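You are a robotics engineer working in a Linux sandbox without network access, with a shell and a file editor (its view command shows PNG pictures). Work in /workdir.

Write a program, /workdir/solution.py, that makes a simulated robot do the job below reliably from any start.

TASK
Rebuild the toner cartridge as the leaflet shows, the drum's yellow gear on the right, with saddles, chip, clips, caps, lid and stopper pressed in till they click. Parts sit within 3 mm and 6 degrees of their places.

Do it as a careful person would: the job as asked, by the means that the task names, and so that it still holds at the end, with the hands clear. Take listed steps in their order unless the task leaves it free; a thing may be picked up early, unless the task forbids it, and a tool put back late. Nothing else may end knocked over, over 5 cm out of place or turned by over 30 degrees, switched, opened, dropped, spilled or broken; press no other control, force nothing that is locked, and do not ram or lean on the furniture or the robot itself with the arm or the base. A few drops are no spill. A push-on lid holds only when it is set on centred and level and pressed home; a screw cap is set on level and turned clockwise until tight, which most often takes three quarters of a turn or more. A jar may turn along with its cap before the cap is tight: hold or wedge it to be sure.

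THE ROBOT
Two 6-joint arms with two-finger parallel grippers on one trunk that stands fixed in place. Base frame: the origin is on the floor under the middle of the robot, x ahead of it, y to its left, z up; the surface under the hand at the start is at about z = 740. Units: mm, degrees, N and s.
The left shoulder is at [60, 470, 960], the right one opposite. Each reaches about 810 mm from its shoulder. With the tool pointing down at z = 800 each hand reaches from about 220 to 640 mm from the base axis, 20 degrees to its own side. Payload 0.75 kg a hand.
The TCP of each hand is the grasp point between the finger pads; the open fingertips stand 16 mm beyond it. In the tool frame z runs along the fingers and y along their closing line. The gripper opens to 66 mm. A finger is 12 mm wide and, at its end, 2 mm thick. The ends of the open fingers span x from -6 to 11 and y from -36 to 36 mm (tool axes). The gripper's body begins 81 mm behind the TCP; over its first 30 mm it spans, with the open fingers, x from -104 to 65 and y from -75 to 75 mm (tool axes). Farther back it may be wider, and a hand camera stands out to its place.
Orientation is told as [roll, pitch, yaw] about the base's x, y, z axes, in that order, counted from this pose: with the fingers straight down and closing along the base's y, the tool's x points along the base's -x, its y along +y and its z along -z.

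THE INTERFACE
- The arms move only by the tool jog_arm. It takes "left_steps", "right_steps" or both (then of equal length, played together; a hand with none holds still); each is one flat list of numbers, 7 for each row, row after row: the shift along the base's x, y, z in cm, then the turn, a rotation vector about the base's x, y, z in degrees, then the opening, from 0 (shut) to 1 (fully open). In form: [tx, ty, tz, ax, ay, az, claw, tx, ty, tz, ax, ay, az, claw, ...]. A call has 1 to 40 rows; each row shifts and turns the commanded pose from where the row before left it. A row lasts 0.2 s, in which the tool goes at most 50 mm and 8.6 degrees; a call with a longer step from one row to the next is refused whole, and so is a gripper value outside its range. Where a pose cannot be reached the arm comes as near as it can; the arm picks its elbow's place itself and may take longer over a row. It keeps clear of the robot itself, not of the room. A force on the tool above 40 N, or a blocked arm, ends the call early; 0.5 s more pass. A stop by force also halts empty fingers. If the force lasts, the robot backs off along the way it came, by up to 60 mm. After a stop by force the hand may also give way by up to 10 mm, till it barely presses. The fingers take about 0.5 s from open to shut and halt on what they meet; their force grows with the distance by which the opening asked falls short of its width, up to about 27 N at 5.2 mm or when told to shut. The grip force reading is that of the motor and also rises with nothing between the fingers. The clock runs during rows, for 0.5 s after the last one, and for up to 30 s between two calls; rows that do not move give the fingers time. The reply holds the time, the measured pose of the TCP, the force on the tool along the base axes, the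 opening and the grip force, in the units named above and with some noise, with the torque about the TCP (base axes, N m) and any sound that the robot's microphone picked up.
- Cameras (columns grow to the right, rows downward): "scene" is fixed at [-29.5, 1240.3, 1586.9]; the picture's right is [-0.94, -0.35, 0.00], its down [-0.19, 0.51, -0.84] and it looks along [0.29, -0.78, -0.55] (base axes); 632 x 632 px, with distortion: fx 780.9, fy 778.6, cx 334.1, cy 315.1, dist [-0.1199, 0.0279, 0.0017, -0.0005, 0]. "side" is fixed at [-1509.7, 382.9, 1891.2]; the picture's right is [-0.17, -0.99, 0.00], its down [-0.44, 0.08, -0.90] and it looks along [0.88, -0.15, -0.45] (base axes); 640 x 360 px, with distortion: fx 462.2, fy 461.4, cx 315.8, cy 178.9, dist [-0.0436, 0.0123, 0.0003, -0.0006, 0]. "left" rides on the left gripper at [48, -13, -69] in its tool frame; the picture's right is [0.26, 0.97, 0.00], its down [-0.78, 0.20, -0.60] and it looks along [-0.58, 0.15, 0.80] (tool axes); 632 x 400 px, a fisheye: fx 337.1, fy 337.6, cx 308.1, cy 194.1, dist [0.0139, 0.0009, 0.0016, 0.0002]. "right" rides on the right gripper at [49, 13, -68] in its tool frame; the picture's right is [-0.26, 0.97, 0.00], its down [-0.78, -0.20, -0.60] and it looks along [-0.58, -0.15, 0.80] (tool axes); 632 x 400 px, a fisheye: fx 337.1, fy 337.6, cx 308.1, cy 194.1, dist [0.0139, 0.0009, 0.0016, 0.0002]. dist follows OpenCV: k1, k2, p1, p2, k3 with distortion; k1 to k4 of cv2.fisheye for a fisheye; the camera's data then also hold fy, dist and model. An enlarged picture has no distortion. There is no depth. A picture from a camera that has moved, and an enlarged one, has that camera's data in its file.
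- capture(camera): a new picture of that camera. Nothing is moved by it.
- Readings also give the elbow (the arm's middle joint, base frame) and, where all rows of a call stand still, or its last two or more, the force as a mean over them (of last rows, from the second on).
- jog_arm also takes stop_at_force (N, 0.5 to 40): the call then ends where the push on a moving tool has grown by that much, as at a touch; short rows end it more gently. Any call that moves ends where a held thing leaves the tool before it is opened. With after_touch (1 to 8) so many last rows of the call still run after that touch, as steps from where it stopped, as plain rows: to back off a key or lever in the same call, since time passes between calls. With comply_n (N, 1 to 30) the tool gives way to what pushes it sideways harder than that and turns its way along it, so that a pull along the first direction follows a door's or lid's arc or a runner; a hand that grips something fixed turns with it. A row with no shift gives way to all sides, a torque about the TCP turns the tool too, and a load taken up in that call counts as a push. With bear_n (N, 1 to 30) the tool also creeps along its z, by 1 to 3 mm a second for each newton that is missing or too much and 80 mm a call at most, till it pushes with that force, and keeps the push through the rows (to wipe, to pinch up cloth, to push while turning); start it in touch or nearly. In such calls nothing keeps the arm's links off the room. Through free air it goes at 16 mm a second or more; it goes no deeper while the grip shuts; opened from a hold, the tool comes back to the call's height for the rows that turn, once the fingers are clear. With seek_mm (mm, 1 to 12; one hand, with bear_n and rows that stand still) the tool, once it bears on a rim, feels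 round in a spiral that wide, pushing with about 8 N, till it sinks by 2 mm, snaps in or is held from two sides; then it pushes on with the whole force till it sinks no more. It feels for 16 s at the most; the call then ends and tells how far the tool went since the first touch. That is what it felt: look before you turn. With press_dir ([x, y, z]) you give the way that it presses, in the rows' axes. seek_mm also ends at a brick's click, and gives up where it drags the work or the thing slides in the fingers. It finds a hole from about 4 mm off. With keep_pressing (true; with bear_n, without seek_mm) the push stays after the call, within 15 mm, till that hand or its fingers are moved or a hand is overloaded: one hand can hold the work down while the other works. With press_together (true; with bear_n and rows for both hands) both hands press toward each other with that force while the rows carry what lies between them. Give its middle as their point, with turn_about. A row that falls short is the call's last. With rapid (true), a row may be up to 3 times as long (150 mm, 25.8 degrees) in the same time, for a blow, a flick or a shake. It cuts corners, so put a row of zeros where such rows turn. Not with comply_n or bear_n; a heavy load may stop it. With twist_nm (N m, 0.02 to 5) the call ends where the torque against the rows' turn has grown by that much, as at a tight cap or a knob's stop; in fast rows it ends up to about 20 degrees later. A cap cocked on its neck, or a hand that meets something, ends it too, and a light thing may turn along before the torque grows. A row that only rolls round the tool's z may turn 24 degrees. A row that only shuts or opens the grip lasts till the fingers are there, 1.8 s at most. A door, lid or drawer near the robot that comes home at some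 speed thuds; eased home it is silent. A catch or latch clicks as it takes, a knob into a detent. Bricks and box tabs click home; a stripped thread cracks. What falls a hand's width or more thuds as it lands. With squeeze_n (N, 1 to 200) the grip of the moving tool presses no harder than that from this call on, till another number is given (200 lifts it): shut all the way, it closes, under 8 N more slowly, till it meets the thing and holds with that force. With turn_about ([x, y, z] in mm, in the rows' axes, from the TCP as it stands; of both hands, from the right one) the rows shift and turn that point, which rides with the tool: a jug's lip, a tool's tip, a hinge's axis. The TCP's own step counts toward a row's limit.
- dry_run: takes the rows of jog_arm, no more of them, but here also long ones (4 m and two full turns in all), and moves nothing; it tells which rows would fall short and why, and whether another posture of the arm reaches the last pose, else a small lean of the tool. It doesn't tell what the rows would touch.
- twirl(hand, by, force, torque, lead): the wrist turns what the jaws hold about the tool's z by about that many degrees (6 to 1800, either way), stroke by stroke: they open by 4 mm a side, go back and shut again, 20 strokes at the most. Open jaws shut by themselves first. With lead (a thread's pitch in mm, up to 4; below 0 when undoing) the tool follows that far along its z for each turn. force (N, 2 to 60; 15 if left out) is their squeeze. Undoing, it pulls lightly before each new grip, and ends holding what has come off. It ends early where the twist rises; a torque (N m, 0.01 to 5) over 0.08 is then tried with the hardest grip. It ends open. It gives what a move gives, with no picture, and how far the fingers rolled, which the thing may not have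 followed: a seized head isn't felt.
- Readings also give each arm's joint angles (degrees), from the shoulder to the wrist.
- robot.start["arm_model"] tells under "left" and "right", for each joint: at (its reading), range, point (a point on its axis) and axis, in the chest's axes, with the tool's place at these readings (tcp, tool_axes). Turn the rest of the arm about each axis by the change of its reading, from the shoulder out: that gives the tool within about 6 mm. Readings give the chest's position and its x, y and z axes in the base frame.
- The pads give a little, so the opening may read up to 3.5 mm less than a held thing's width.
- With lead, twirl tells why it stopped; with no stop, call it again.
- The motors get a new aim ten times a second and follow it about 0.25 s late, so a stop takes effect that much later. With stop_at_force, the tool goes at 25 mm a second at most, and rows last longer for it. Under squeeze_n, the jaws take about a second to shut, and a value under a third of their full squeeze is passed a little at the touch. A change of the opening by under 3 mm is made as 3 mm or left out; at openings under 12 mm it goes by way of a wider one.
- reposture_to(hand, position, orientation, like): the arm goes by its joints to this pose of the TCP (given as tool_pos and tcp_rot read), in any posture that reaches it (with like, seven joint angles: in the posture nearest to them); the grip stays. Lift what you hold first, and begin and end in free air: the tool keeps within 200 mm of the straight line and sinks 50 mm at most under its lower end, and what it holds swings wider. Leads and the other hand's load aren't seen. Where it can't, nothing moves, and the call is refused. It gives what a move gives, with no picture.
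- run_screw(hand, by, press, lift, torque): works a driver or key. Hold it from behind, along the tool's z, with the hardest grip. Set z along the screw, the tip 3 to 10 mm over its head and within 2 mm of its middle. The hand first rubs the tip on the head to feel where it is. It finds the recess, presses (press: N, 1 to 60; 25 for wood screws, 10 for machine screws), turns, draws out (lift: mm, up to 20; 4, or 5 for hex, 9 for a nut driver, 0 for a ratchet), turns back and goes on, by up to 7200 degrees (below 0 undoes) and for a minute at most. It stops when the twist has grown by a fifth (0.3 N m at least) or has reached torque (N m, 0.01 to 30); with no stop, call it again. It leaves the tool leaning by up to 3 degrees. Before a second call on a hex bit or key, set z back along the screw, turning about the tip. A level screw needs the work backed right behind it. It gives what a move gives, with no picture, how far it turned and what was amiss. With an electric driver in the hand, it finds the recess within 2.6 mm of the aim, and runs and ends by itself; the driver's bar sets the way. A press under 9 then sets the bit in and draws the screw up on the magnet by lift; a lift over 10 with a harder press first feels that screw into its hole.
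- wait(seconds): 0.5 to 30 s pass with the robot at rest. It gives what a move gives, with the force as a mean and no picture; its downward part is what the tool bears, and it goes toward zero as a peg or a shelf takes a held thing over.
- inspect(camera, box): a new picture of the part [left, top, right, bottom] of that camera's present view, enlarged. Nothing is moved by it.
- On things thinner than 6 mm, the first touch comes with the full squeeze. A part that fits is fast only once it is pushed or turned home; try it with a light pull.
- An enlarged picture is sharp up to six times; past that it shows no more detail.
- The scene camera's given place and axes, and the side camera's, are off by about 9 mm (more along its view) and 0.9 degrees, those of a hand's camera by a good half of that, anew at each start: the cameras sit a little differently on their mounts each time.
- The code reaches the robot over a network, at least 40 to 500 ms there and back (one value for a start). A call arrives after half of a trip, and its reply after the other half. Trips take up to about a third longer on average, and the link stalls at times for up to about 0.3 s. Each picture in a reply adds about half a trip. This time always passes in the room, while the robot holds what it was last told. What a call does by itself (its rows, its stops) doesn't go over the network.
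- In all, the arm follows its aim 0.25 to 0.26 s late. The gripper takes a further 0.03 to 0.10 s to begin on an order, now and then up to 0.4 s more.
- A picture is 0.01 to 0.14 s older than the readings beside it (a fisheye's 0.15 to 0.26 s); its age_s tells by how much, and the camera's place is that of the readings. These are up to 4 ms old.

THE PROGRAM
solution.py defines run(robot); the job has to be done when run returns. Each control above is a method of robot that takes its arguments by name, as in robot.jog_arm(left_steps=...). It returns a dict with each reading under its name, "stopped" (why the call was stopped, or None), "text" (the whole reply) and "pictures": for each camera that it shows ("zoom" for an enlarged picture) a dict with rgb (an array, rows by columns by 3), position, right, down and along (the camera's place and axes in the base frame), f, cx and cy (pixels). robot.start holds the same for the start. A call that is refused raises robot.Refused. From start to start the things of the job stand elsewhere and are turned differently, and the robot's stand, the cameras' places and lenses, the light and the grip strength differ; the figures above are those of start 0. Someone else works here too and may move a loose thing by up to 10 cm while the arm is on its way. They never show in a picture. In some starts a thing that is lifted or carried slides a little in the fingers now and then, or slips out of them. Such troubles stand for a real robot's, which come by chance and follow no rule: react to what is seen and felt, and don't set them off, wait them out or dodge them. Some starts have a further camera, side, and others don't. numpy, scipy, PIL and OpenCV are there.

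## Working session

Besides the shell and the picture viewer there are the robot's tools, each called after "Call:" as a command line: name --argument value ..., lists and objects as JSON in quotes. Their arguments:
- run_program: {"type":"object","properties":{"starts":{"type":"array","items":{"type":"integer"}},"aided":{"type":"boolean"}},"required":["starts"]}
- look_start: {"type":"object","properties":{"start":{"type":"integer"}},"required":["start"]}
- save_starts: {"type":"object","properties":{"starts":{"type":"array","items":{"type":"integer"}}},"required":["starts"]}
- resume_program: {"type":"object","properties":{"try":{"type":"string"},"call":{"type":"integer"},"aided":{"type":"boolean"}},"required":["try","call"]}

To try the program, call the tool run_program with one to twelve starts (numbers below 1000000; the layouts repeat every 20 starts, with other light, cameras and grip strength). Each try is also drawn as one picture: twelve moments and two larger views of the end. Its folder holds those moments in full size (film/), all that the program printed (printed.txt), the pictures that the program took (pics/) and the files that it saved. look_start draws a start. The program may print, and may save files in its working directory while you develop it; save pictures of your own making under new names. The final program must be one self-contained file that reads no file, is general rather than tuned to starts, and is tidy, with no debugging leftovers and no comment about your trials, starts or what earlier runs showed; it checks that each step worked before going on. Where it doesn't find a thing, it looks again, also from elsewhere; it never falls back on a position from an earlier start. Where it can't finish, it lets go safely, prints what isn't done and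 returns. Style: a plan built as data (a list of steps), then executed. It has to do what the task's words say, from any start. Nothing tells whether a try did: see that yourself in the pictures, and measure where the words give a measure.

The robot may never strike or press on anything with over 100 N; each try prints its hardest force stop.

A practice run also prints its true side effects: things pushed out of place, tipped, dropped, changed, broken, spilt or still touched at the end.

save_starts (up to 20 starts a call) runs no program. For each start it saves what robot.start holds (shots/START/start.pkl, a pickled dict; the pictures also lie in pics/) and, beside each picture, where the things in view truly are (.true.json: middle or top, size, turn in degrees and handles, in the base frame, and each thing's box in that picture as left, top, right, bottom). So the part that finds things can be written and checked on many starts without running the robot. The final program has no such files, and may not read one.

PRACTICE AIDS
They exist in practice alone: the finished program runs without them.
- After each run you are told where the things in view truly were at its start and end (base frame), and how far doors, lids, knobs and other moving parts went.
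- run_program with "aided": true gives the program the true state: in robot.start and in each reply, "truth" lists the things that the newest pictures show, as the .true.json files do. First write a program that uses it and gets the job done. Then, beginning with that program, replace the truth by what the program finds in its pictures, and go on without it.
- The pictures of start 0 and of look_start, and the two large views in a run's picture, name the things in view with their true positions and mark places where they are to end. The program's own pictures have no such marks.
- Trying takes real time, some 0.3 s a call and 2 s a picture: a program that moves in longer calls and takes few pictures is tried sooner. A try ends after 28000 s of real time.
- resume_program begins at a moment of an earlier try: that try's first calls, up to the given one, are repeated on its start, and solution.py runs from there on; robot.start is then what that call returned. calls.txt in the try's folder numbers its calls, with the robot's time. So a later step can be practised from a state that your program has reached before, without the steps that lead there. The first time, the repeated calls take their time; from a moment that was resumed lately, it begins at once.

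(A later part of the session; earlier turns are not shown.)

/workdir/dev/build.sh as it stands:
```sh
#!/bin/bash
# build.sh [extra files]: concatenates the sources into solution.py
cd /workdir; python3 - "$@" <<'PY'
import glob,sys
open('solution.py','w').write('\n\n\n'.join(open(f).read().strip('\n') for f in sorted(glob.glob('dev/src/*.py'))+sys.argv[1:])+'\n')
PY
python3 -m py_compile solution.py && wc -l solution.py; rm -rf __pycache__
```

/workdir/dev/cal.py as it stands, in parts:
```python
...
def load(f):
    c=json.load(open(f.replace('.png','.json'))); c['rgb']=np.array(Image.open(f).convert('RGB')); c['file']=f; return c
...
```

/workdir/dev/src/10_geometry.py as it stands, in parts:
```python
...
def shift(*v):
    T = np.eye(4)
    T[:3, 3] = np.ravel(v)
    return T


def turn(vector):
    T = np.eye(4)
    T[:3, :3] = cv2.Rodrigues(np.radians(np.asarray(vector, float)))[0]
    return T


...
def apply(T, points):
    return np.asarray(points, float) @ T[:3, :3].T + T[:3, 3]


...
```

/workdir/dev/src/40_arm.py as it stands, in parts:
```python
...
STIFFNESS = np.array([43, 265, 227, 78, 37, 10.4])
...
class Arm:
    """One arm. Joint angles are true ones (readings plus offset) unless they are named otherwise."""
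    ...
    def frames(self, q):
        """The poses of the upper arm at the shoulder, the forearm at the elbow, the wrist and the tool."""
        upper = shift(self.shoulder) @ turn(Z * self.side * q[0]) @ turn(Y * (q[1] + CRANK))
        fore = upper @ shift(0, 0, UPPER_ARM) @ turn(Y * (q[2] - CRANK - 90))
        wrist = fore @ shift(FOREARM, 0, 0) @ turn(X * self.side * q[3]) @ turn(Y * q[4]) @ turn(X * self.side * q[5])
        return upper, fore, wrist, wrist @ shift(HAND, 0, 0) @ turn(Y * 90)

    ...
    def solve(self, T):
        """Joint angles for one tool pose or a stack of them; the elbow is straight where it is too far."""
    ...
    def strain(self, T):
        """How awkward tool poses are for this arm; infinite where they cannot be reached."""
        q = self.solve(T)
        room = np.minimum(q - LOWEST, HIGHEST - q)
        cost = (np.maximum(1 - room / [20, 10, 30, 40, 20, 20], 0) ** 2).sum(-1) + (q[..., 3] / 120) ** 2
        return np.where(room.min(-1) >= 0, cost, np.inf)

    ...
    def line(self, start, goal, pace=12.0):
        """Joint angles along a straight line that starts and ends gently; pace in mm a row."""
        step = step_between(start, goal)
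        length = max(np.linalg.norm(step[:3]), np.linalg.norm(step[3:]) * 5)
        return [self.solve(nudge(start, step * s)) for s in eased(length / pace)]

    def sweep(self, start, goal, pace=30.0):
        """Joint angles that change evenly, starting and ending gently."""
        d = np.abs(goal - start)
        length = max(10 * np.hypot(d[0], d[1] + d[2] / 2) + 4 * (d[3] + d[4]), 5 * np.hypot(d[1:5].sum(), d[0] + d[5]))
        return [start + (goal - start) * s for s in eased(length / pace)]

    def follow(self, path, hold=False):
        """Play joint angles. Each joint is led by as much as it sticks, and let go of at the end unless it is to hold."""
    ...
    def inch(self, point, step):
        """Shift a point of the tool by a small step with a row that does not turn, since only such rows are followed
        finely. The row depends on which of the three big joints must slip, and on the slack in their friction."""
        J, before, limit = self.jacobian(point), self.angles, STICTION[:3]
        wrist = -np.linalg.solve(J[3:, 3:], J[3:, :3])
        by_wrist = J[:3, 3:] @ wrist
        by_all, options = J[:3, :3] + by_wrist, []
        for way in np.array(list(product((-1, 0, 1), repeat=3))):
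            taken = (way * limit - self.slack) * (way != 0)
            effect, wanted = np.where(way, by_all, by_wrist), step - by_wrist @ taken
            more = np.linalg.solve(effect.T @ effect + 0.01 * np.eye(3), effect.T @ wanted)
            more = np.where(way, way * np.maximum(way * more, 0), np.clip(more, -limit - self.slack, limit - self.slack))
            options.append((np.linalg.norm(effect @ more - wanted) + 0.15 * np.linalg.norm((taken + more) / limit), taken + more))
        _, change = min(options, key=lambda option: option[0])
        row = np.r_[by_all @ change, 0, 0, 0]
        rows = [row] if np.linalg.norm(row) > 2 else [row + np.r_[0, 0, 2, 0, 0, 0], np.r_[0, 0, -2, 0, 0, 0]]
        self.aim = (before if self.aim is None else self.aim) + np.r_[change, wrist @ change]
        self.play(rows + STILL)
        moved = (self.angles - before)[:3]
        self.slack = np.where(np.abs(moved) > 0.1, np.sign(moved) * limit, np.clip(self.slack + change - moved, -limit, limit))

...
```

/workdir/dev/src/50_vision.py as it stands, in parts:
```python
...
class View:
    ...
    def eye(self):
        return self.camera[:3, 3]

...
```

```bash
cd /workdir; python3 - <<'E'
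import pickle,numpy as np,glob
np.set_printoptions(precision=2,suppress=True,linewidth=190)
d=pickle.load(open(sorted(glob.glob('/workdir/runs/*/data.pkl'))[-1],'rb'))
print(np.c_[np.linalg.norm(d[:,:,:3],axis=2),np.diff(d[:,:,3])])
print(d[1,:,:10]);print(d[3,:,:10])
E
```

```text
[[ 4.17  0.78  0.37  0.75  2.18  2.68  0.41  3.76  0.29  2.3   1.03  1.78  1.33  0.68  1.3   2.65  0.98]
 [ 1.43  1.47  0.63  0.14  0.44  0.57  0.57  0.17  0.45  3.21  0.6   1.9   1.2   2.69  1.    0.59  3.01]
 [ 0.41  0.03  0.59  0.19  0.37  0.08  0.33  0.59  0.03  1.37  2.31  1.82  1.43  1.23  2.3   1.13  1.31]
 [ 0.42  0.23  0.41  0.85  0.19  0.3   0.42  0.79  0.72  0.1   0.21  1.2   0.69  0.88  3.3  -0.08  1.1 ]
 [ 1.75  1.04  0.26  0.5   1.02  2.13  0.32  0.21  0.29  1.48  1.82  1.19  2.46  2.06  0.99  1.75  1.74]
 [ 1.08  0.35  0.95  1.04  0.66  0.23  0.2   0.83  0.21  1.84  2.21  0.9   0.72  0.74  0.3   1.62  1.27]
 [ 0.94  1.33  1.55  0.4   0.27  0.26  0.25  0.45  0.66  1.5   2.98  1.31  2.49  1.5   0.49  2.4   0.71]
 [ 0.59  1.73  0.93  1.03  0.57  0.19  0.18  0.46  1.06  2.31  2.96  1.7   2.62  0.49  1.08  2.22  1.38]
 [ 0.83  0.68  0.33  0.36  0.36  0.19  0.5   0.31  0.31  1.28  1.17  1.83  0.85  1.83  1.45  1.72  1.53]
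 [ 2.32  1.03  0.73  0.19  0.54  0.54  0.64  0.47  0.47  0.99  2.22  0.81  2.67  0.6   1.6   1.4   2.2 ]
 [ 0.84  0.36  0.47  0.24  0.43  0.81  0.44  0.16  0.48  1.6   1.87  1.43  2.43  1.51  1.48  1.22  1.13]
 [ 0.24  0.87  0.12  0.42  0.48  0.79  0.89  0.92  0.37  0.54  1.59  2.03  1.39  1.79  1.5   2.82  1.49]
 [ 1.76  0.8   0.17  0.42  0.37  0.43  0.71  0.36  0.7   1.38  2.16  1.59  1.87  0.43  2.08  1.6   0.72]
 [ 2.12  0.31  0.31  0.38  0.98  0.45  0.29  0.19  0.53  1.95  1.    1.61  1.81  2.63  0.8   1.59  0.21]
 [ 1.93  0.88  0.93  0.62  0.8   0.08  0.2   0.56  0.2   1.58  1.85  0.51  2.21  1.56  1.94  0.6   2.55]
 [ 1.38  0.29  0.29  0.51  1.1   1.87  1.08  0.93  2.09  1.9   1.71  1.59  1.9   2.54  1.3   1.49  0.54]]
[[ 0.8   1.19  0.   -3.49  0.6  -0.22 -0.17  0.22  0.68  0.28]
 [-0.93 -1.14  0.   -0.28  0.16 -0.12 -0.2   0.22  0.41  0.28]
 [-0.62  0.06  0.    0.32  0.44 -0.14  0.04 -0.22  0.68  0.07]
 [-0.12  0.07  0.    2.22  0.44 -0.14  0.14 -0.22  0.68 -0.03]
 [ 0.37 -0.25  0.    3.42  0.37 -0.11  0.09 -0.17  0.68 -0.06]
 [ 0.29 -0.49  0.    6.11  0.32 -0.2  -0.21  0.22  0.68  0.17]
 [ 0.29 -0.49  0.    7.11  0.32 -0.2  -0.21  0.22  0.68  0.2 ]
 [-0.09  0.15  0.    7.7   0.48 -0.27 -0.21  0.2   0.68  0.23]
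 [-0.41 -0.19  0.   10.71  0.32 -0.2  -0.21  0.21  0.68  0.12]]
[[-0.32  0.28  0.    7.06 -0.44 -0.    0.09  0.22  0.68  0.28]
 [-0.22  0.08  0.    7.16 -0.44 -0.    0.09 -0.22  0.49  0.28]
 [-0.    0.41  0.    7.36 -0.32 -0.06  0.14 -0.22  0.68  0.28]
 [ 0.42  0.74  0.    8.56 -0.32 -0.06  0.34 -0.22  0.68  0.1 ]
 [ 0.19 -0.01  0.    9.26 -0.44 -0.    0.19  0.01  0.68 -0.15]
 [-0.2  -0.23  0.   10.14 -0.54 -0.03  0.19  0.18  0.68  0.28]
 [-0.23 -0.36  0.   13.44 -0.69  0.1   0.2  -0.02  0.68 -0.28]
 [ 0.32  0.72  0.   13.36 -0.44 -0.    0.39 -0.16  0.68 -0.28]
 [ 0.19  0.69  0.   14.46 -0.44 -0.    0.19  0.22  0.68 -0.28]]
```

```bash
cd /workdir; cat > dev/t9.py <<'E'
import pickle
def run(robot):
    np.set_printoptions(precision=2,suppress=True,linewidth=170)
    rng=np.random.default_rng(1); down=turn(Y*180); data=[]
    l=Arm(robot,'left'); a=Arm(robot,'right'); l.twin=a; a.twin=l
    l.follow(l.sweep(l.angles,l.solve(shift(280,470,980)@down)))
    def wind():
        q=a.angles; w=a.frames(q)[2][:3,3]
        J=np.array([a.frames(q+.01*e)[2][:3,3]-w for e in np.eye(6)[:3]])*np.degrees(.1)
        return -np.degrees(J@np.array(a.reply.get('right_mean force',a.reply['right_contact_force']))/STIFFNESS[:3])
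    for k in range(16):
        while True:
            T=shift(rng.uniform(260,400),rng.uniform(-200,80),rng.uniform(840,850))@turn(np.r_[rng.uniform(-40,40,2),0])@turn(Z*rng.uniform(-120,120))@down
            if a.strain(T)<1.5: break
        way=-Z if k%2 else T[:3,2]
        up=shift(-way*40)@T; rec=[]; tip=np.array([3,0,16.]); P=apply(T,tip)
        def R():
            e=apply(a.tool,tip)-P; along=e@way; lat=e-along*way
            rec.append(np.r_[lat,along,a.angles,a.angles if a.aim is None else a.aim,a.slack,wind(),a.reply['time_s'],'right_mean force' in a.reply,np.array(a.reply['right_joint angles'])[[0,1,3,4,5,6]]]); return lat
        a.follow(a.sweep(a.angles,a.solve(up))); R(); a.follow(a.line(a.tool,T,8),hold=True)
        for i in range(9):
            lat=R()
            if i<8: a.inch(apply(a.tool,tip),way*1.5-lat)
        data.append(rec)
    d=np.array(data); pickle.dump(d,open('data.pkl','wb'))
E
sed -i 's/self.play(rows + STILL)$/self.play(rows + STILL * 2)/' dev/src/40_arm.py
dev/build.sh dev/t9.py
```

```text
1571 solution.py
```

Call:
run_program --starts '[16]'

```text
start 16: the program ran to its end; ended at 407 s after 169 calls; force stops 0; side effects: none; picture: runs/028_start16/film.png
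truly, at the start (base frame, mm): cartridge shell middle [452.0, 20.0, 763.0], turned -91.0 degrees; charge roller middle [311.0, 276.0, 762.0], turned -71.0 degrees; toner auger middle [360.0, 292.0, 763.0], turned -71.0 degrees; developer roller middle [409.0, 309.0, 763.0], turned -71.0 degrees; imaging drum middle [459.0, 326.0, 768.0], turned -71.0 degrees; drum wiper middle [341.0, -397.0, 746.0], turned 29.0 degrees; drum cover middle [503.0, -320.0, 745.0], turned -90.0 degrees; white roller saddle middle [307.0, 114.0, 746.0], turned 85.0 degrees; wiper clip middle [423.0, -208.0, 746.0], turned 97.0 degrees; bearing cap middle [318.0, -42.0, 746.0], turned 168.0 degrees; blue roller saddle middle [332.0, 46.0, 746.0], turned -117.0 degrees; wiper clip middle [345.0, -162.0, 746.0], turned 109.0 degrees; bearing cap middle [258.0, -93.0, 750.0], turned -28.0 degrees; counter chip middle [262.0, -16.0, 744.0], turned 178.0 degrees; hopper lid middle [574.0, -284.0, 750.0], turned 87.0 degrees; hopper stopper middle [335.0, -242.0, 750.0], turned -112.0 degrees
truly, at the end (base frame, mm): cartridge shell middle [452.0, 20.0, 763.0], turned -91.0 degrees; charge roller middle [311.0, 276.0, 762.0], turned -71.0 degrees; toner auger middle [360.0, 292.0, 763.0], turned -71.0 degrees; developer roller middle [409.0, 309.0, 763.0], turned -71.0 degrees; imaging drum middle [459.0, 326.0, 768.0], turned -71.0 degrees; drum wiper middle [341.0, -397.0, 746.0], turned 29.0 degrees; drum cover middle [503.0, -320.0, 745.0], turned -90.0 degrees; white roller saddle middle [307.0, 114.0, 746.0], turned 85.0 degrees; wiper clip middle [423.0, -208.0, 746.0], turned 97.0 degrees; bearing cap middle [318.0, -42.0, 746.0], turned 168.0 degrees; blue roller saddle middle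 [332.0, 46.0, 746.0], turned -117.0 degrees; wiper clip middle [345.0, -162.0, 746.0], turned 109.0 degrees; bearing cap middle [258.0, -93.0, 750.0], turned -28.0 degrees; counter chip middle [262.0, -16.0, 744.0], turned 178.0 degrees; hopper lid middle [574.0, -284.0, 750.0], turned 87.0 degrees; hopper stopper middle [335.0, -242.0, 750.0], turned -112.0 degrees
```

```bash
cd /workdir; python3 - <<'E'
import pickle,numpy as np,glob
np.set_printoptions(precision=2,suppress=True,linewidth=190)
d=pickle.load(open(sorted(glob.glob('/workdir/runs/*/data.pkl'))[-1],'rb'))
print(np.sqrt((d[:,1:,:3]**2).sum(2).mean(0)))
for k in (0,1,3,15):
    r=d[k]; print(k,r[0,4:10],'lat along | dAim | dq | slack | wind')
    print(np.c_[np.linalg.norm(r[:,:3],axis=1),r[:,3],np.diff(r[:,10:15],axis=0,prepend=r[:1,10:15]),np.diff(r[:,4:9],axis=0,prepend=r[:1,4:9]),r[:,16:22]])
print(d[0,:,22:24].T)
E
```

```text
[1.87 1.   0.76 0.81 0.98 0.76 0.71 0.98 0.86]
0 [61.43 29.79 92.99 11.81 19.71 70.07] lat along | dAim | dq | slack | wind
[[  2.02 -38.78   0.     0.     0.     0.     0.     0.     0.     0.     0.     0.     0.     0.     0.    -0.27  -0.07  -0.12]
 [  1.46   1.19   0.82   7.57  -5.92  -0.94  -2.3    0.53   7.05  -5.55   0.09  -2.39   0.22   0.68  -0.28   0.41   0.25  -0.29]
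 [  0.49   2.84   0.01   0.36  -0.63  -0.21   0.26   0.02   0.39  -0.67  -0.31   0.16   0.22   0.68  -0.28   0.44   0.23  -0.28]
 [  0.63   4.31   0.03   0.22   0.15   0.16  -0.36   0.04   0.23  -0.07  -0.09  -0.06   0.21   0.68  -0.06   0.39   0.28  -0.18]
 [  1.54   5.75   0.02   0.36  -0.86  -0.35   0.48   0.     0.35  -0.62   0.05   0.08   0.22   0.68  -0.28   0.55   0.22  -0.29]
 [  1.34   6.23  -0.02   0.22   0.     0.17  -0.21   0.02   0.08  -0.03  -0.02  -0.05   0.18   0.68  -0.25  -0.17   0.25  -0.14]
 [  0.54   7.75   0.04   0.22  -0.03   0.04  -0.19  -0.03   0.24  -0.08   0.4   -0.13   0.22   0.68  -0.2    0.23   0.3   -0.07]
 [  0.81   9.93   0.     0.22   0.14   0.24  -0.35   0.04   0.33  -0.06  -0.07  -0.28   0.18   0.68   0.    -0.1    0.3   -0.07]
 [  0.81  11.34   0.04   0.38  -1.01  -0.51   0.61   0.05   0.28  -0.36  -0.36   0.15   0.17   0.68  -0.28   0.45   0.22  -0.3 ]
 [  1.78  12.86  -0.54   0.34  -0.48   1.01   0.23  -0.01   0.39  -0.71   0.9    0.42  -0.22   0.68  -0.28  -0.58   0.28  -0.23]]
1 [ 73.54  40.36  68.41 -31.06  69.29 107.14] lat along | dAim | dq | slack | wind
[[  1.23 -35.84   0.     0.     0.     0.     0.     0.     0.     0.     0.     0.     0.     0.    -0.     0.32  -0.16  -0.22]
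 [  3.84  -3.65   0.     3.7    2.06  -1.42  -4.19   0.     2.91   1.11  -0.88  -4.18   0.     0.68   0.28  -0.09   0.29   0.25]
 [  1.53   0.05  -0.37  -1.06   0.23   0.19   0.52  -0.07  -0.05   0.9   -0.29   0.12  -0.22  -0.34   0.28  -0.12  -0.3    0.17]
 [  0.77   1.42   0.49   0.92   0.37  -0.3   -0.85  -0.02   0.     0.36  -0.35  -0.89   0.22   0.58   0.28   0.1    0.07   0.22]
 [  0.82   1.62   0.08   0.26  -0.17  -0.02  -0.03   0.03   0.04  -0.02  -0.07   0.12   0.22   0.68   0.12   0.13   0.18   0.1 ]
 [  0.55   1.71   0.09   0.17   0.03  -0.05  -0.12   0.11  -0.02   0.05  -0.02  -0.19   0.22   0.68   0.1    0.28   0.24   0.15]
 [  0.69   3.22  -0.49  -0.35   0.48  -0.05  -0.35   0.03   0.07   0.17  -0.03  -0.19  -0.22   0.26   0.28  -0.19   0.14   0.23]
 [  0.26   4.51  -0.08   0.18   0.33  -0.14  -0.46  -0.05  -0.03   0.34  -0.13  -0.48  -0.22   0.47   0.28  -0.45   0.16   0.23]
 [  0.21   6.81  -0.03   0.37  -0.28  -0.03  -0.09  -0.01   0.28  -0.04  -0.09  -0.03  -0.22   0.68   0.04  -0.52   0.23   0.03]
 [  0.43   9.22   0.     0.17   0.02  -0.05  -0.15  -0.01   0.21   0.09  -0.05  -0.21  -0.21   0.68  -0.03  -0.25   0.3    0.06]]
3 [ 65.09  57.96  34.99 -31.75  92.91 -47.39] lat along | dAim | dq | slack | wind
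[[  3.33 -38.47   0.     0.     0.     0.     0.     0.     0.     0.     0.     0.     0.     0.    -0.    -0.67   0.17  -0.12]
 [  0.65   4.56   0.38   2.33   4.5   -0.44  -5.84   0.3    2.24   4.04  -0.57  -5.95   0.22   0.68   0.28   0.32   0.22   0.2 ]
 [  0.38   4.66  -0.48  -0.3    0.31  -0.06  -0.26  -0.03  -0.03   0.08  -0.    -0.06  -0.22   0.41   0.28  -0.44   0.08   0.02]
 [  0.38   6.77  -0.03   0.01   0.29  -0.01  -0.27  -0.04   0.06   0.26   0.02  -0.38  -0.21   0.36   0.28  -0.4    0.06   0.2 ]
 [  0.36  10.66  -0.01  -0.04   0.29  -0.01  -0.22   0.     0.07   0.63  -0.06  -0.53  -0.22   0.24   0.28  -0.15  -0.12   0.14]
 [  0.78  13.46   0.24   0.35   0.27   0.01  -0.39  -0.    -0.08   0.7   -0.02  -0.61   0.02   0.67   0.28   0.24  -0.07   0.14]
 [  0.15  13.79  -0.24   0.16   0.    -0.04  -0.26  -0.01  -0.     0.02   0.04  -0.28  -0.21   0.68   0.26  -0.42   0.03   0.17]
 [  0.2   13.97   0.03   0.15  -0.06  -0.    -0.06   0.01   0.     0.06  -0.07   0.02  -0.19   0.68   0.13  -0.17   0.11   0.1 ]
 [  0.18  14.19  -0.03   0.15  -0.01  -0.01  -0.13  -0.02  -0.03   0.06   0.06  -0.11  -0.2    0.68   0.06  -0.22   0.18   0.06]
 [  0.59  14.38  -0.02   0.15  -0.05  -0.01  -0.1   -0.01   0.02   0.02  -0.08  -0.11  -0.21   0.68  -0.01  -0.4    0.26   0.05]]
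15 [ 66.41  18.89 101.92 -20.84  68.43  57.75] lat along | dAim | dq | slack | wind
[[  0.56 -41.14   0.     0.     0.     0.     0.     0.     0.     0.     0.     0.     0.    -0.     0.    -0.29  -0.09  -0.06]
 [  0.63   1.05   0.26   5.09   2.54  -1.48  -6.14   0.06   4.35   2.6   -1.48  -6.47   0.22   0.68   0.28   0.1    0.21   0.19]
 [  0.89   2.34   0.     0.2    0.    -0.04  -0.19  -0.01   0.21  -0.04   0.02   0.     0.22   0.68   0.28   0.4    0.24   0.14]
 [  0.14   3.85  -0.44   0.21   0.    -0.14  -0.32   0.03   0.18   0.03  -0.12  -0.38  -0.22   0.68   0.25  -0.16   0.23   0.12]
 [  0.25   6.24  -0.02   0.21  -0.06  -0.04  -0.15  -0.01   0.31   0.05  -0.06  -0.24  -0.22   0.68   0.13  -0.26   0.2    0.05]
 [  0.79   7.05  -0.01   0.21   0.    -0.05  -0.2   -0.02   0.14  -0.07  -0.08  -0.24  -0.2    0.68   0.21  -0.1    0.23   0.15]
 [  0.34   9.33   0.35   0.22  -0.16   0.07   0.05  -0.02   0.31   0.04   0.04  -0.01   0.16   0.68   0.     0.13   0.22   0.06]
 [  0.47  10.12   0.07   0.21   0.04  -0.04  -0.21   0.02   0.13  -0.01  -0.08  -0.02   0.21   0.68   0.05   0.29   0.21   0.07]
 [  0.4   12.12   0.04   0.2    0.06  -0.05  -0.23   0.03   0.24   0.07  -0.06  -0.28   0.22   0.68   0.04   0.41   0.2    0.04]
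 [  0.54  13.12  -0.01   0.2    0.05  -0.06  -0.24   0.01   0.1    0.07  -0.03  -0.15   0.2    0.68   0.03   0.09   0.21   0.02]]
[[21.4 24.4 25.9 27.3 28.8 30.4 32.  33.5 34.9 36.4]
 [ 0.   1.   1.   1.   1.   1.   1.   1.   1.   1. ]]
```

```bash
cd /workdir; ls; ls dev dev/src; wc -l dev/src/*; cat dev/src/10* dev/src/20* dev/src/30*
```

```text
dev
pics
runs
shots
solution.py
start0
dev:
a1.py
a2.py
ba.pkl
ba.py
base.py
blob.py
build.sh
cal.py
devlog.py
ed.py
ffing.py
ffing0.py
ffing2.py
fhand.py
fing.pkl
fkin.py
fkin2.py
fkin3.py
fkin4.py
flong.py
frack.py
froll.py
fshell.py
fsmall.py
geo.py
kin.py
kin_012_start16.pkl
kin_012_start3.pkl
kin_012_start5.pkl
lib.py
m.png
m1.png
mk.sh
mont.py
mount.pkl
paints.py
photo.py
plansim.py
plot.py
ps1.txt
ps2.txt
psall.sh
sheet.py
shell.pkl
small.pkl
src
t1.py
t10.py
t2.py
t3.py
t4.py
t5.py
t6.py
t7.py
t8.py
t9.py
true16.py
v1.py
vd.py
wire.py
zm.py

dev/src:
10_geometry.py
20_solid.py
30_parts.py
40_arm.py
50_vision.py
60_rig.py
70_senses.py
75_planner.py
80_hands.py
90_plan.py
   58 dev/src/10_geometry.py
  142 dev/src/20_solid.py
  145 dev/src/30_parts.py
  188 dev/src/40_arm.py
  246 dev/src/50_vision.py
  133 dev/src/60_rig.py
  241 dev/src/70_senses.py
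  157 dev/src/75_planner.py
  198 dev/src/80_hands.py
   21 dev/src/90_plan.py
 1529 total
from collections import namedtuple
from functools import cache, cached_property
from itertools import product

import cv2
import numpy as np
from scipy.optimize import least_squares
from scipy.spatial.transform import Rotation

TABLE = 740.0
X, Y, Z = np.eye(3)


class Trouble(Exception):
    """A step did not work out; it may be tried again."""


# ---------------------------------------------------------------- poses (4 x 4, mm and degrees)

def unit(v):
    return v / np.maximum(np.linalg.norm(v, axis=-1, keepdims=True), 1e-12)


def shift(*v):
    T = np.eye(4)
    T[:3, 3] = np.ravel(v)
    return T


def turn(vector):
    T = np.eye(4)
    T[:3, :3] = cv2.Rodrigues(np.radians(np.asarray(vector, float)))[0]
    return T


def inv(T):
    return np.linalg.inv(T)


def apply(T, points):
    return np.asarray(points, float) @ T[:3, :3].T + T[:3, 3]


def nudge(T, step):
    """T shifted by step[:3] and turned about its own origin by step[3:], along the outer axes."""
    moved = turn(step[3:]) @ T
    moved[:3, 3] = T[:3, 3] + step[:3]
    return moved


def step_between(A, B):
    """The step that nudges A onto B."""
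    return np.r_[B[:3, 3] - A[:3, 3], Rotation.from_matrix(B[:3, :3] @ A[:3, :3].T).as_rotvec(degrees=True)]


def heading(v):
    return np.degrees(np.arctan2(v[1], v[0]))

# ---------------------------------------------------------------- solids made of convex pieces

# A piece spans two rings of corners. Of a round one only the outline shows; a shiny one shows no true edges.
Piece = namedtuple('Piece', 'a b paint round shiny', defaults=(None, False, False))


def prism(axis, low, high, outline, paint=None):
    outline = np.array(outline, float)
    return Piece(np.insert(outline, axis, low, 1), np.insert(outline, axis, high, 1), paint)


def rectangle(x0, x1, y0, y1, z):
    return np.array([(x0, y0, z), (x1, y0, z), (x1, y1, z), (x0, y1, z)], float)


def box(x0, x1, y0, y1, z0, z1, paint=None):
    return Piece(rectangle(x0, x1, y0, y1, z0), rectangle(x0, x1, y0, y1, z1), paint)


def rod(axis, low, high, radius, paint=None, at=(0, 0), taper=0.0, shiny=False):
    count = 12 if radius < 5 else 24
    angles = np.arange(count) * 2 * np.pi / count
    ring = np.c_[np.cos(angles), np.sin(angles)]
    return Piece(np.insert(at + ring * radius, axis, low, 1), np.insert(at + ring * (radius - taper), axis, high, 1),
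                 paint, True, shiny)


def mirrored(pieces, axis=0):
    flip = 1 - 2 * np.eye(3)[axis]
    return pieces + [p._replace(a=p.a * flip, b=p.b * flip) for p in pieces]


def spaced(length, pitch):
    count = max(1, round(length / pitch))
    return (np.arange(count) + 0.5) / count


def faces_of(piece):
    """The corner lists of a piece's sides, then of its two ends."""
    a, b = piece.a, piece.b
    return [np.array([a[i - 1], a[i], b[i], b[i - 1]]) for i in range(len(a))] + [a, b]


class Solid:
    """A union of pieces, with sample points on its edges (rim) and on its faces (skin)."""

    def __init__(self, pieces, pitch):
        self.pieces = pieces
        self.corners = np.concatenate([np.r_[p.a, p.b] for p in pieces])
        self.low, self.high = self.corners.min(0), self.corners.max(0)
        self.middle, self.radius = (self.low + self.high) / 2, np.linalg.norm(self.high - self.low) / 2
        planes = [[self.plane(face, p) for face in faces_of(p)] for p in pieces]
        self.first = np.cumsum([0] + [len(group) for group in planes[:-1]])
        self.planes = np.concatenate(planes).astype('f4')
        self.sample_edges(planes, pitch)
        self.sample_faces(planes, 2.5 * pitch)
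        self.probes = np.r_[self.corners, self.rim[::2], self.skin]

    @staticmethod
    def plane(face, piece):
        normal = unit(np.cross(face, np.roll(face, -1, 0)).sum(0))
        normal *= np.sign((face.mean(0) - np.r_[piece.a, piece.b].mean(0)) @ normal)
        return np.r_[normal, normal @ face.mean(0)]

    def sample_edges(self, planes, pitch):
        rows = []
        for p, group in zip(self.pieces, planes):
            n = len(p.a)
            for i in range(n):
                for u, v, other, soft in ((p.a[i - 1], p.a[i], n, False), (p.b[i - 1], p.b[i], n + 1, False),
                                          (p.a[i], p.b[i], (i + 1) % n, p.round)):
                    length = np.linalg.norm(v - u)
                    if length > 0.3 and not p.shiny:
                        same = np.r_[(v - u) / length, group[i][:3], group[other][:3], soft]
                        rows += [np.r_[u + (v - u) * s, same] for s in spaced(length, pitch * np.clip(length / 40, 1, 2))]
        rows = np.array(rows)
        at, along, one, two, soft = *np.split(rows[:, :12], 4, 1), rows[:, 12] > 0
        filled = sum((self.depth(at + 0.08 * (np.cos(t) * one + np.sin(t) * np.cross(along, one))) < 0).astype(int)
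                     for t in (np.arange(24) + 0.5) * np.pi / 12)
        keep = np.where(soft, self.depth(at + 0.1 * unit(one + two)) > 0, (filled != 12) & (filled < 23))
        self.rim, self.along, self.sides, self.soft = at[keep], along[keep], (one[keep], two[keep]), soft[keep]

    def sample_faces(self, planes, pitch):
        rows, paints = [], []
        for p, group in zip(self.pieces, planes):
            for face, plane in zip(faces_of(p), group):
                if len(face) == 4:
                    u, v = face[1] - face[0], face[2] - face[3]
                    points = [(face[0] + u * s) * (1 - t) + (face[3] + v * s) * t
                              for s in spaced(np.linalg.norm(u), pitch)
                              for t in spaced(np.linalg.norm(face[3] - face[0]), pitch)]
                else:
                    centre = face.mean(0)
                    points = [centre + (corner - centre) * s for corner in face[::2]
                              for s in spaced(np.linalg.norm(corner - centre), pitch)]
                rows += [np.r_[point, plane[:3]] for point in points]
                paints += [p.paint] * len(points)
        rows = np.array(rows)
        keep = self.depth(rows[:, :3] + 0.05 * rows[:, 3:]) > 0
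        self.skin, self.normals, self.paints = rows[keep, :3], rows[keep, 3:], np.array(paints)[keep]

    def depth(self, points):
        """Roughly how far outside the points are; negative inside."""
        return np.maximum.reduceat(points.astype('f4') @ self.planes[:, :3].T - self.planes[:, 3], self.first, 1).min(1)

    def hides(self, eye, points, grow=-0.04):
        room = (self.planes[:, 3] + grow - self.planes[:, :3] @ eye).astype('f4')
        rate = (points - eye).astype('f4') @ self.planes[:, :3].T
        ahead = rate > -1e-6
        cross = room / np.where(np.abs(rate) < 1e-6, 1e-6, rate)
        enter = np.maximum.reduceat(np.where(ahead, 0, cross), self.first, 1)
        leave = np.minimum.reduceat(np.where(ahead, cross, 1), self.first, 1)
        return (enter < np.minimum(leave, 1)).any(1)

    def outline(self, eye, most):
        """Points of the edges that show from the eye, and the edges' directions there."""
        one, two = (((eye - self.rim) * side).sum(1) > 0 for side in self.sides)
        shown = thinned(np.flatnonzero(np.where(self.soft, one != two, one | two)), 2 * most)
        shown = shown[~self.hides(eye, self.rim[shown])]
        return self.rim[shown], self.along[shown]


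def thinned(items, most):
    return items[np.linspace(0, len(items) - 1, min(len(items), most)).astype(int)]


# A solid at a pose, and how many millimetres others must keep away from it.
Body = namedtuple('Body', 'solid pose margin', defaults=(0.0,))


def touches(movers, obstacles, margin=0.0):
    for mover in movers:
        centre = apply(mover.pose, mover.solid.middle)
        for solid, pose, own_margin in obstacles:
            near, back = margin + mover.margin + own_margin, inv(pose)
            spot = apply(back, centre)
            if np.linalg.norm(spot - np.clip(spot, solid.low, solid.high)) < mover.solid.radius + near:
                points = apply(back @ mover.pose, mover.solid.probes)
                points = points[((points > solid.low - near) & (points < solid.high + near)).all(1)]
                if len(points) and solid.depth(points).min() < near:
                    return True
    return False
# ---------------------------------------------------------------- the things of the job
# Each is drawn as it sits in the cartridge: x to the right, y from the front to the back, z up.

def shell_pieces():
    def tower(x0, x1, y0, y1, front, back, knee, top):
        return prism(0, x0, x1, [(y0, 4), (y1, 4), (y1, knee), (y1 - back, top), (y0 + front, top), (y0, knee)])

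    def pocket(x, y, half_x, half_y, wall, top):
        def section(middle, half, k):
            return [(middle + k * (half + out), z) for out, z in ((0, 4), (wall, 4), (wall, top), (1, top), (0, top - 1.6))]
        return ([prism(1, y - half_y - wall, y + half_y + wall, section(x, half_x, k)) for k in (-1, 1)]
                + [prism(0, x - half_x, x + half_x, section(y, half_y, k)) for k in (-1, 1)])

    end = [box(122, 132, -58.1, -37, 4, 21.8), tower(122, 132, -37, -21.3, 0, 2, 37, 40),
           box(122, 132, -21.3, -12.5, 4, 28), tower(122, 132, -12.5, 0.75, 2, 2, 37, 40),
           box(122, 132, 0.75, 7.55, 4, 24), tower(122, 132, 7.55, 16.7, 2, 0, 37, 40),
           box(122, 132, 16.7, 20.1, 4, 30), box(129, 132, 20.1, 58.3, 4, 32),
           tower(117.4, 129, 22.1, 35.85, 0, 2.5, 20, 24), box(117.4, 129, 35.85, 42.6, 4, 13),
           tower(117.4, 129, 42.6, 55.25, 2.5, 0, 20, 24), box(105.85, 118.2, -54.7, -42.3, 4, 29.8),
           rod(2, 29.8, 41, 2.1, at=(112, -48.5), shiny=True), *pocket(108, -27.95, 6.25, 7.25, 2.6, 9)]
    end += [rod(2, 40, 47, 2.3, at=(127.5, y), taper=0.9) for y in (-28.9, 12.2)]
    end += [box(x - 0.5, x + 0.5, -58.1, 20.1, 4, 5) for x in (16.1, 48.3, 80.5)]
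    rest = [box(-132, 132, -60.8, 58.3, 0.4, 4), box(-132, 132, -60.8, -58.1, 4, 21.8), box(-129, 129, 20.1, 22.1, 4, 32),
            box(-129, 129, 55.25, 58.3, 4, 32), box(-85.9, -53.8, -77.1, -60.8, 0.4, 4),
            *pocket(-69.85, -69.05, 10.3, 4.3, 3, 12)]
    return [p._replace(paint='black') for p in mirrored(end) + rest]


def saddle_pieces(paint):
    prong = prism(0, -6, 6, [(3.4, 9.5), (7, 9.5), (7, 15), (4.85, 15), (3.4, 12.9)], paint)
    return [box(-6, 6, -7, 7, 0, 9.5, paint), *mirrored([prong], 1)]


SHAPES = {
    'shell': shell_pieces(),
    'rack': [box(-85, 85, -104, 104, 0, 4, 'wood'), *mirrored([box(63, 77, -100, 100, 4, 20)._replace(shiny=True)])],
    'white saddle': saddle_pieces('white'),
    'blue saddle': saddle_pieces('blue'),
    'chip': [box(-10, 10, -3.9, 3.9, 0, 22, 'green'), *mirrored([box(1.5, 7.6, -4.05, -3.9, 11, 19.1, 'yellow')])],
    'charge roller': [rod(0, -100.7, 100.7, 6, 'black'), rod(0, -114, 114, 3, shiny=True)],
    'developer roller': [rod(0, -113, 113, 7, 'brown'), *mirrored([rod(0, 113, 121.2, 6.7, 'white')]),
                         rod(0, -131, 131, 3, shiny=True)],
    'drum': [rod(0, -113, 113, 12, 'teal'), rod(0, 113, 121.2, 11.6, 'yellow'), rod(0, -121.2, -113, 12, 'black'),
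             rod(0, -131, 131, 4, shiny=True)],
    'auger': [rod(0, -112.5, 112.5, 4.6, 'white'), *mirrored([rod(0, 112.5, 115.5, 6.3, 'white')]),
              rod(0, -127, 127, 2.9, 'white')],
    'lid': [box(-128.6, 128.6, -16.2, 16.2, 0, 5, 'black'), box(-132, 132, -19, 19, 5, 9, 'black'),
            box(-32, 32, -7, 7, 9, 21, 'blue'), box(-102, -58, -8, 8, 9, 9.1, 'white'),
            rod(2, 9, 9.1, 12.5, at=(85, 0)), rod(2, 9.1, 9.2, 7.3, at=(85, 0))],
    'wiper': [box(-120, 120, -9, 9, 0, 2, 'grey'), box(-94.7, 94.7, -9, -7.4, 2, 12), box(-104, 104, 9, 17.8, 0, 1.9, 'amber'),
              *mirrored([rod(2, 2, 2.1, 3.2, at=(112, 0))])],
    'stopper': [rod(2, 0, 6, 7, 'red'), rod(2, 6, 8.5, 11, 'red'), rod(2, 8.5, 20, 8, 'red'), rod(2, 20, 21, 8, 'red', taper=1)],
    'cap': [box(-6, 6, -26, 26, 0, 7.8, 'grey'), box(-5.9, 5.9, -25.9, 25.9, 7.8, 11.8, 'grey'),
            rod(2, 11.8, 18.5, 2.4, 'grey'), rod(2, 18.5, 20, 2.4, 'grey', taper=0.9),
            *mirrored([rod(2, -0.1, 0, 2.9, at=(0, 20.6))], 1)],
    'clip': [rod(2, 0, 9, 6.55, 'yellow'), rod(2, 9, 12, 6.45, 'yellow'), rod(2, 12, 13, 6.45, 'yellow', taper=1)],
    'cover': [box(-134, 134, -24, 24, 7, 9.5, 'orange'), *mirrored([box(-116, 116, 22, 24, 0, 7, 'orange')], 1),
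              *mirrored([rod(2, 9.5, 9.6, 3.2, at=(127.5, 0))])],
}
RACK = 16.0


def upright(up):
    """The turn that brings a direction to the vertical."""
    up = unit(np.array(up, float))
    axis = np.cross(up, Z) if abs(up[2]) < 1 else X
    return turn(unit(axis) * np.degrees(np.arccos(up[2])))


def about(axis, step, through=(0, 0, 0)):
    return np.array([shift(through) @ turn(axis * a) @ shift(-np.array(through)) for a in np.arange(0, 360, step)])


class Kind:
    """What is known of a kind of thing.

    ups: the directions that may point up where it lies, the likeliest first
    same: the turns that leave it as it was
    grips: where the fingers may meet it: (middle, closing direction, width)
    """

    def __init__(self, name, ups, same, grips, rolls=False):
        self.name, self.same, self.grips, self.rolls = name, same, grips, rolls
        self.long = max(np.ptp(np.r_[p.a, p.b], axis=0).max() for p in SHAPES[name]) > 100
        self.solid = Solid(SHAPES[name], 1.5 if self.long else 0.6)
        self.rests = [self.lying(upright(up)) for up in ups]
        self.rests += [shift(Z * RACK) @ self.rests[0]] if rolls else []

    def turnings(self, rest, step):
        """The rest turned about the vertical in such steps, without those that look alike."""
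        alike = np.sum(self.same[:, :3, :3] @ rest[2, :3] @ rest[2, :3] > 0.999)
        return about(Z, step)[:max(1, round(360 / step / alike))] @ rest

    def lying(self, R):
        """The pose, so turned, on the table with its middle over the origin."""
        middle = apply(R, self.solid.middle)
        return shift(-middle[0], -middle[1], TABLE - round(apply(R, self.solid.corners)[:, 2].min() * 2 - 0.4) / 2) @ R


def along(reach, y, z, width):
    return [((x, y, z), Y, width) for x in (0, -reach / 3, reach / 3, -2 * reach / 3, 2 * reach / 3, -reach, reach)]


def roller(name, width, ends_alike=True):
    same = np.concatenate([about(X, 10) @ end for end in (TWICE if ends_alike else ONCE)])
    return Kind(name, [Z], same, along(51, 0, 0, width), rolls=True)


ONCE, TWICE, ROUND = about(Z, 360), about(Z, 180), about(Z, 15)
KINDS = {kind.name: kind for kind in [
    Kind('shell', [Z], ONCE, along(60, -59.4, 15, 2.7) + along(60, 56.8, 25, 3) + [((x, -6, 33), X, 10) for x in (-127, 127)]),
    Kind('rack', [Z], TWICE, []),
    *[Kind(name, [X, Z, Y, -Z], TWICE, [((2, 0, 9.5), Y, 14), ((0, 0, 8), Y, 14), ((0, 0, 6), X, 12)])
      for name in ('white saddle', 'blue saddle')],
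    Kind('chip', [-Y, Z, Y, X, -X, -Z], ONCE, [((0, -1, 16), X, 20), ((0, 0, 11), X, 20), ((0, 0, 13), Y, 8)]),
    roller('charge roller', 12), roller('developer roller', 14), roller('drum', 24, False), roller('auger', 10),
    Kind('lid', [Z], ONCE, along(21, 0, 17.5, 14) + along(90, 0, 7.5, 38)),
    Kind('wiper', [Z], ONCE, along(75, -8.2, 9.5, 1.6)),
    Kind('stopper', [Z, (1, 0, -0.25), -Z], ROUND, [((0, 0, 16), Y, 16)]),
    Kind('cap', [X, Z, Y, (0.8, 0, -0.6)], TWICE, [((0, 0, 7), Y, 52), ((0, 0, 7), X, 12)]),
    Kind('clip', [Z, X, -Z], ROUND, [((0, 0, 7), Y, 13)]),
    Kind('cover', [Z], TWICE, along(96, 0, 8, 48)),
]}


class Part:
    """A thing of the job: where it belongs in the shell's frame, and where it was last seen.

    entry: how high above its seat it first meets what guides it there
    drop: how high above its seat it is let go, since the fingers have no room lower down
    """

    def __init__(self, kind, seat=(0, 0, 0), entry=0.0, clicks=False, drop=0.0):
        self.kind, self.seat, self.entry, self.clicks, self.drop = KINDS[kind], shift(seat), entry, clicks, drop
        self.name, self.solid = kind, self.kind.solid
        self.pose = None
        self.fitted = False

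    @property
    def middle(self):
        return apply(self.pose, self.solid.middle)

    @property
    def body(self):
        return Body(self.solid, self.pose)
```

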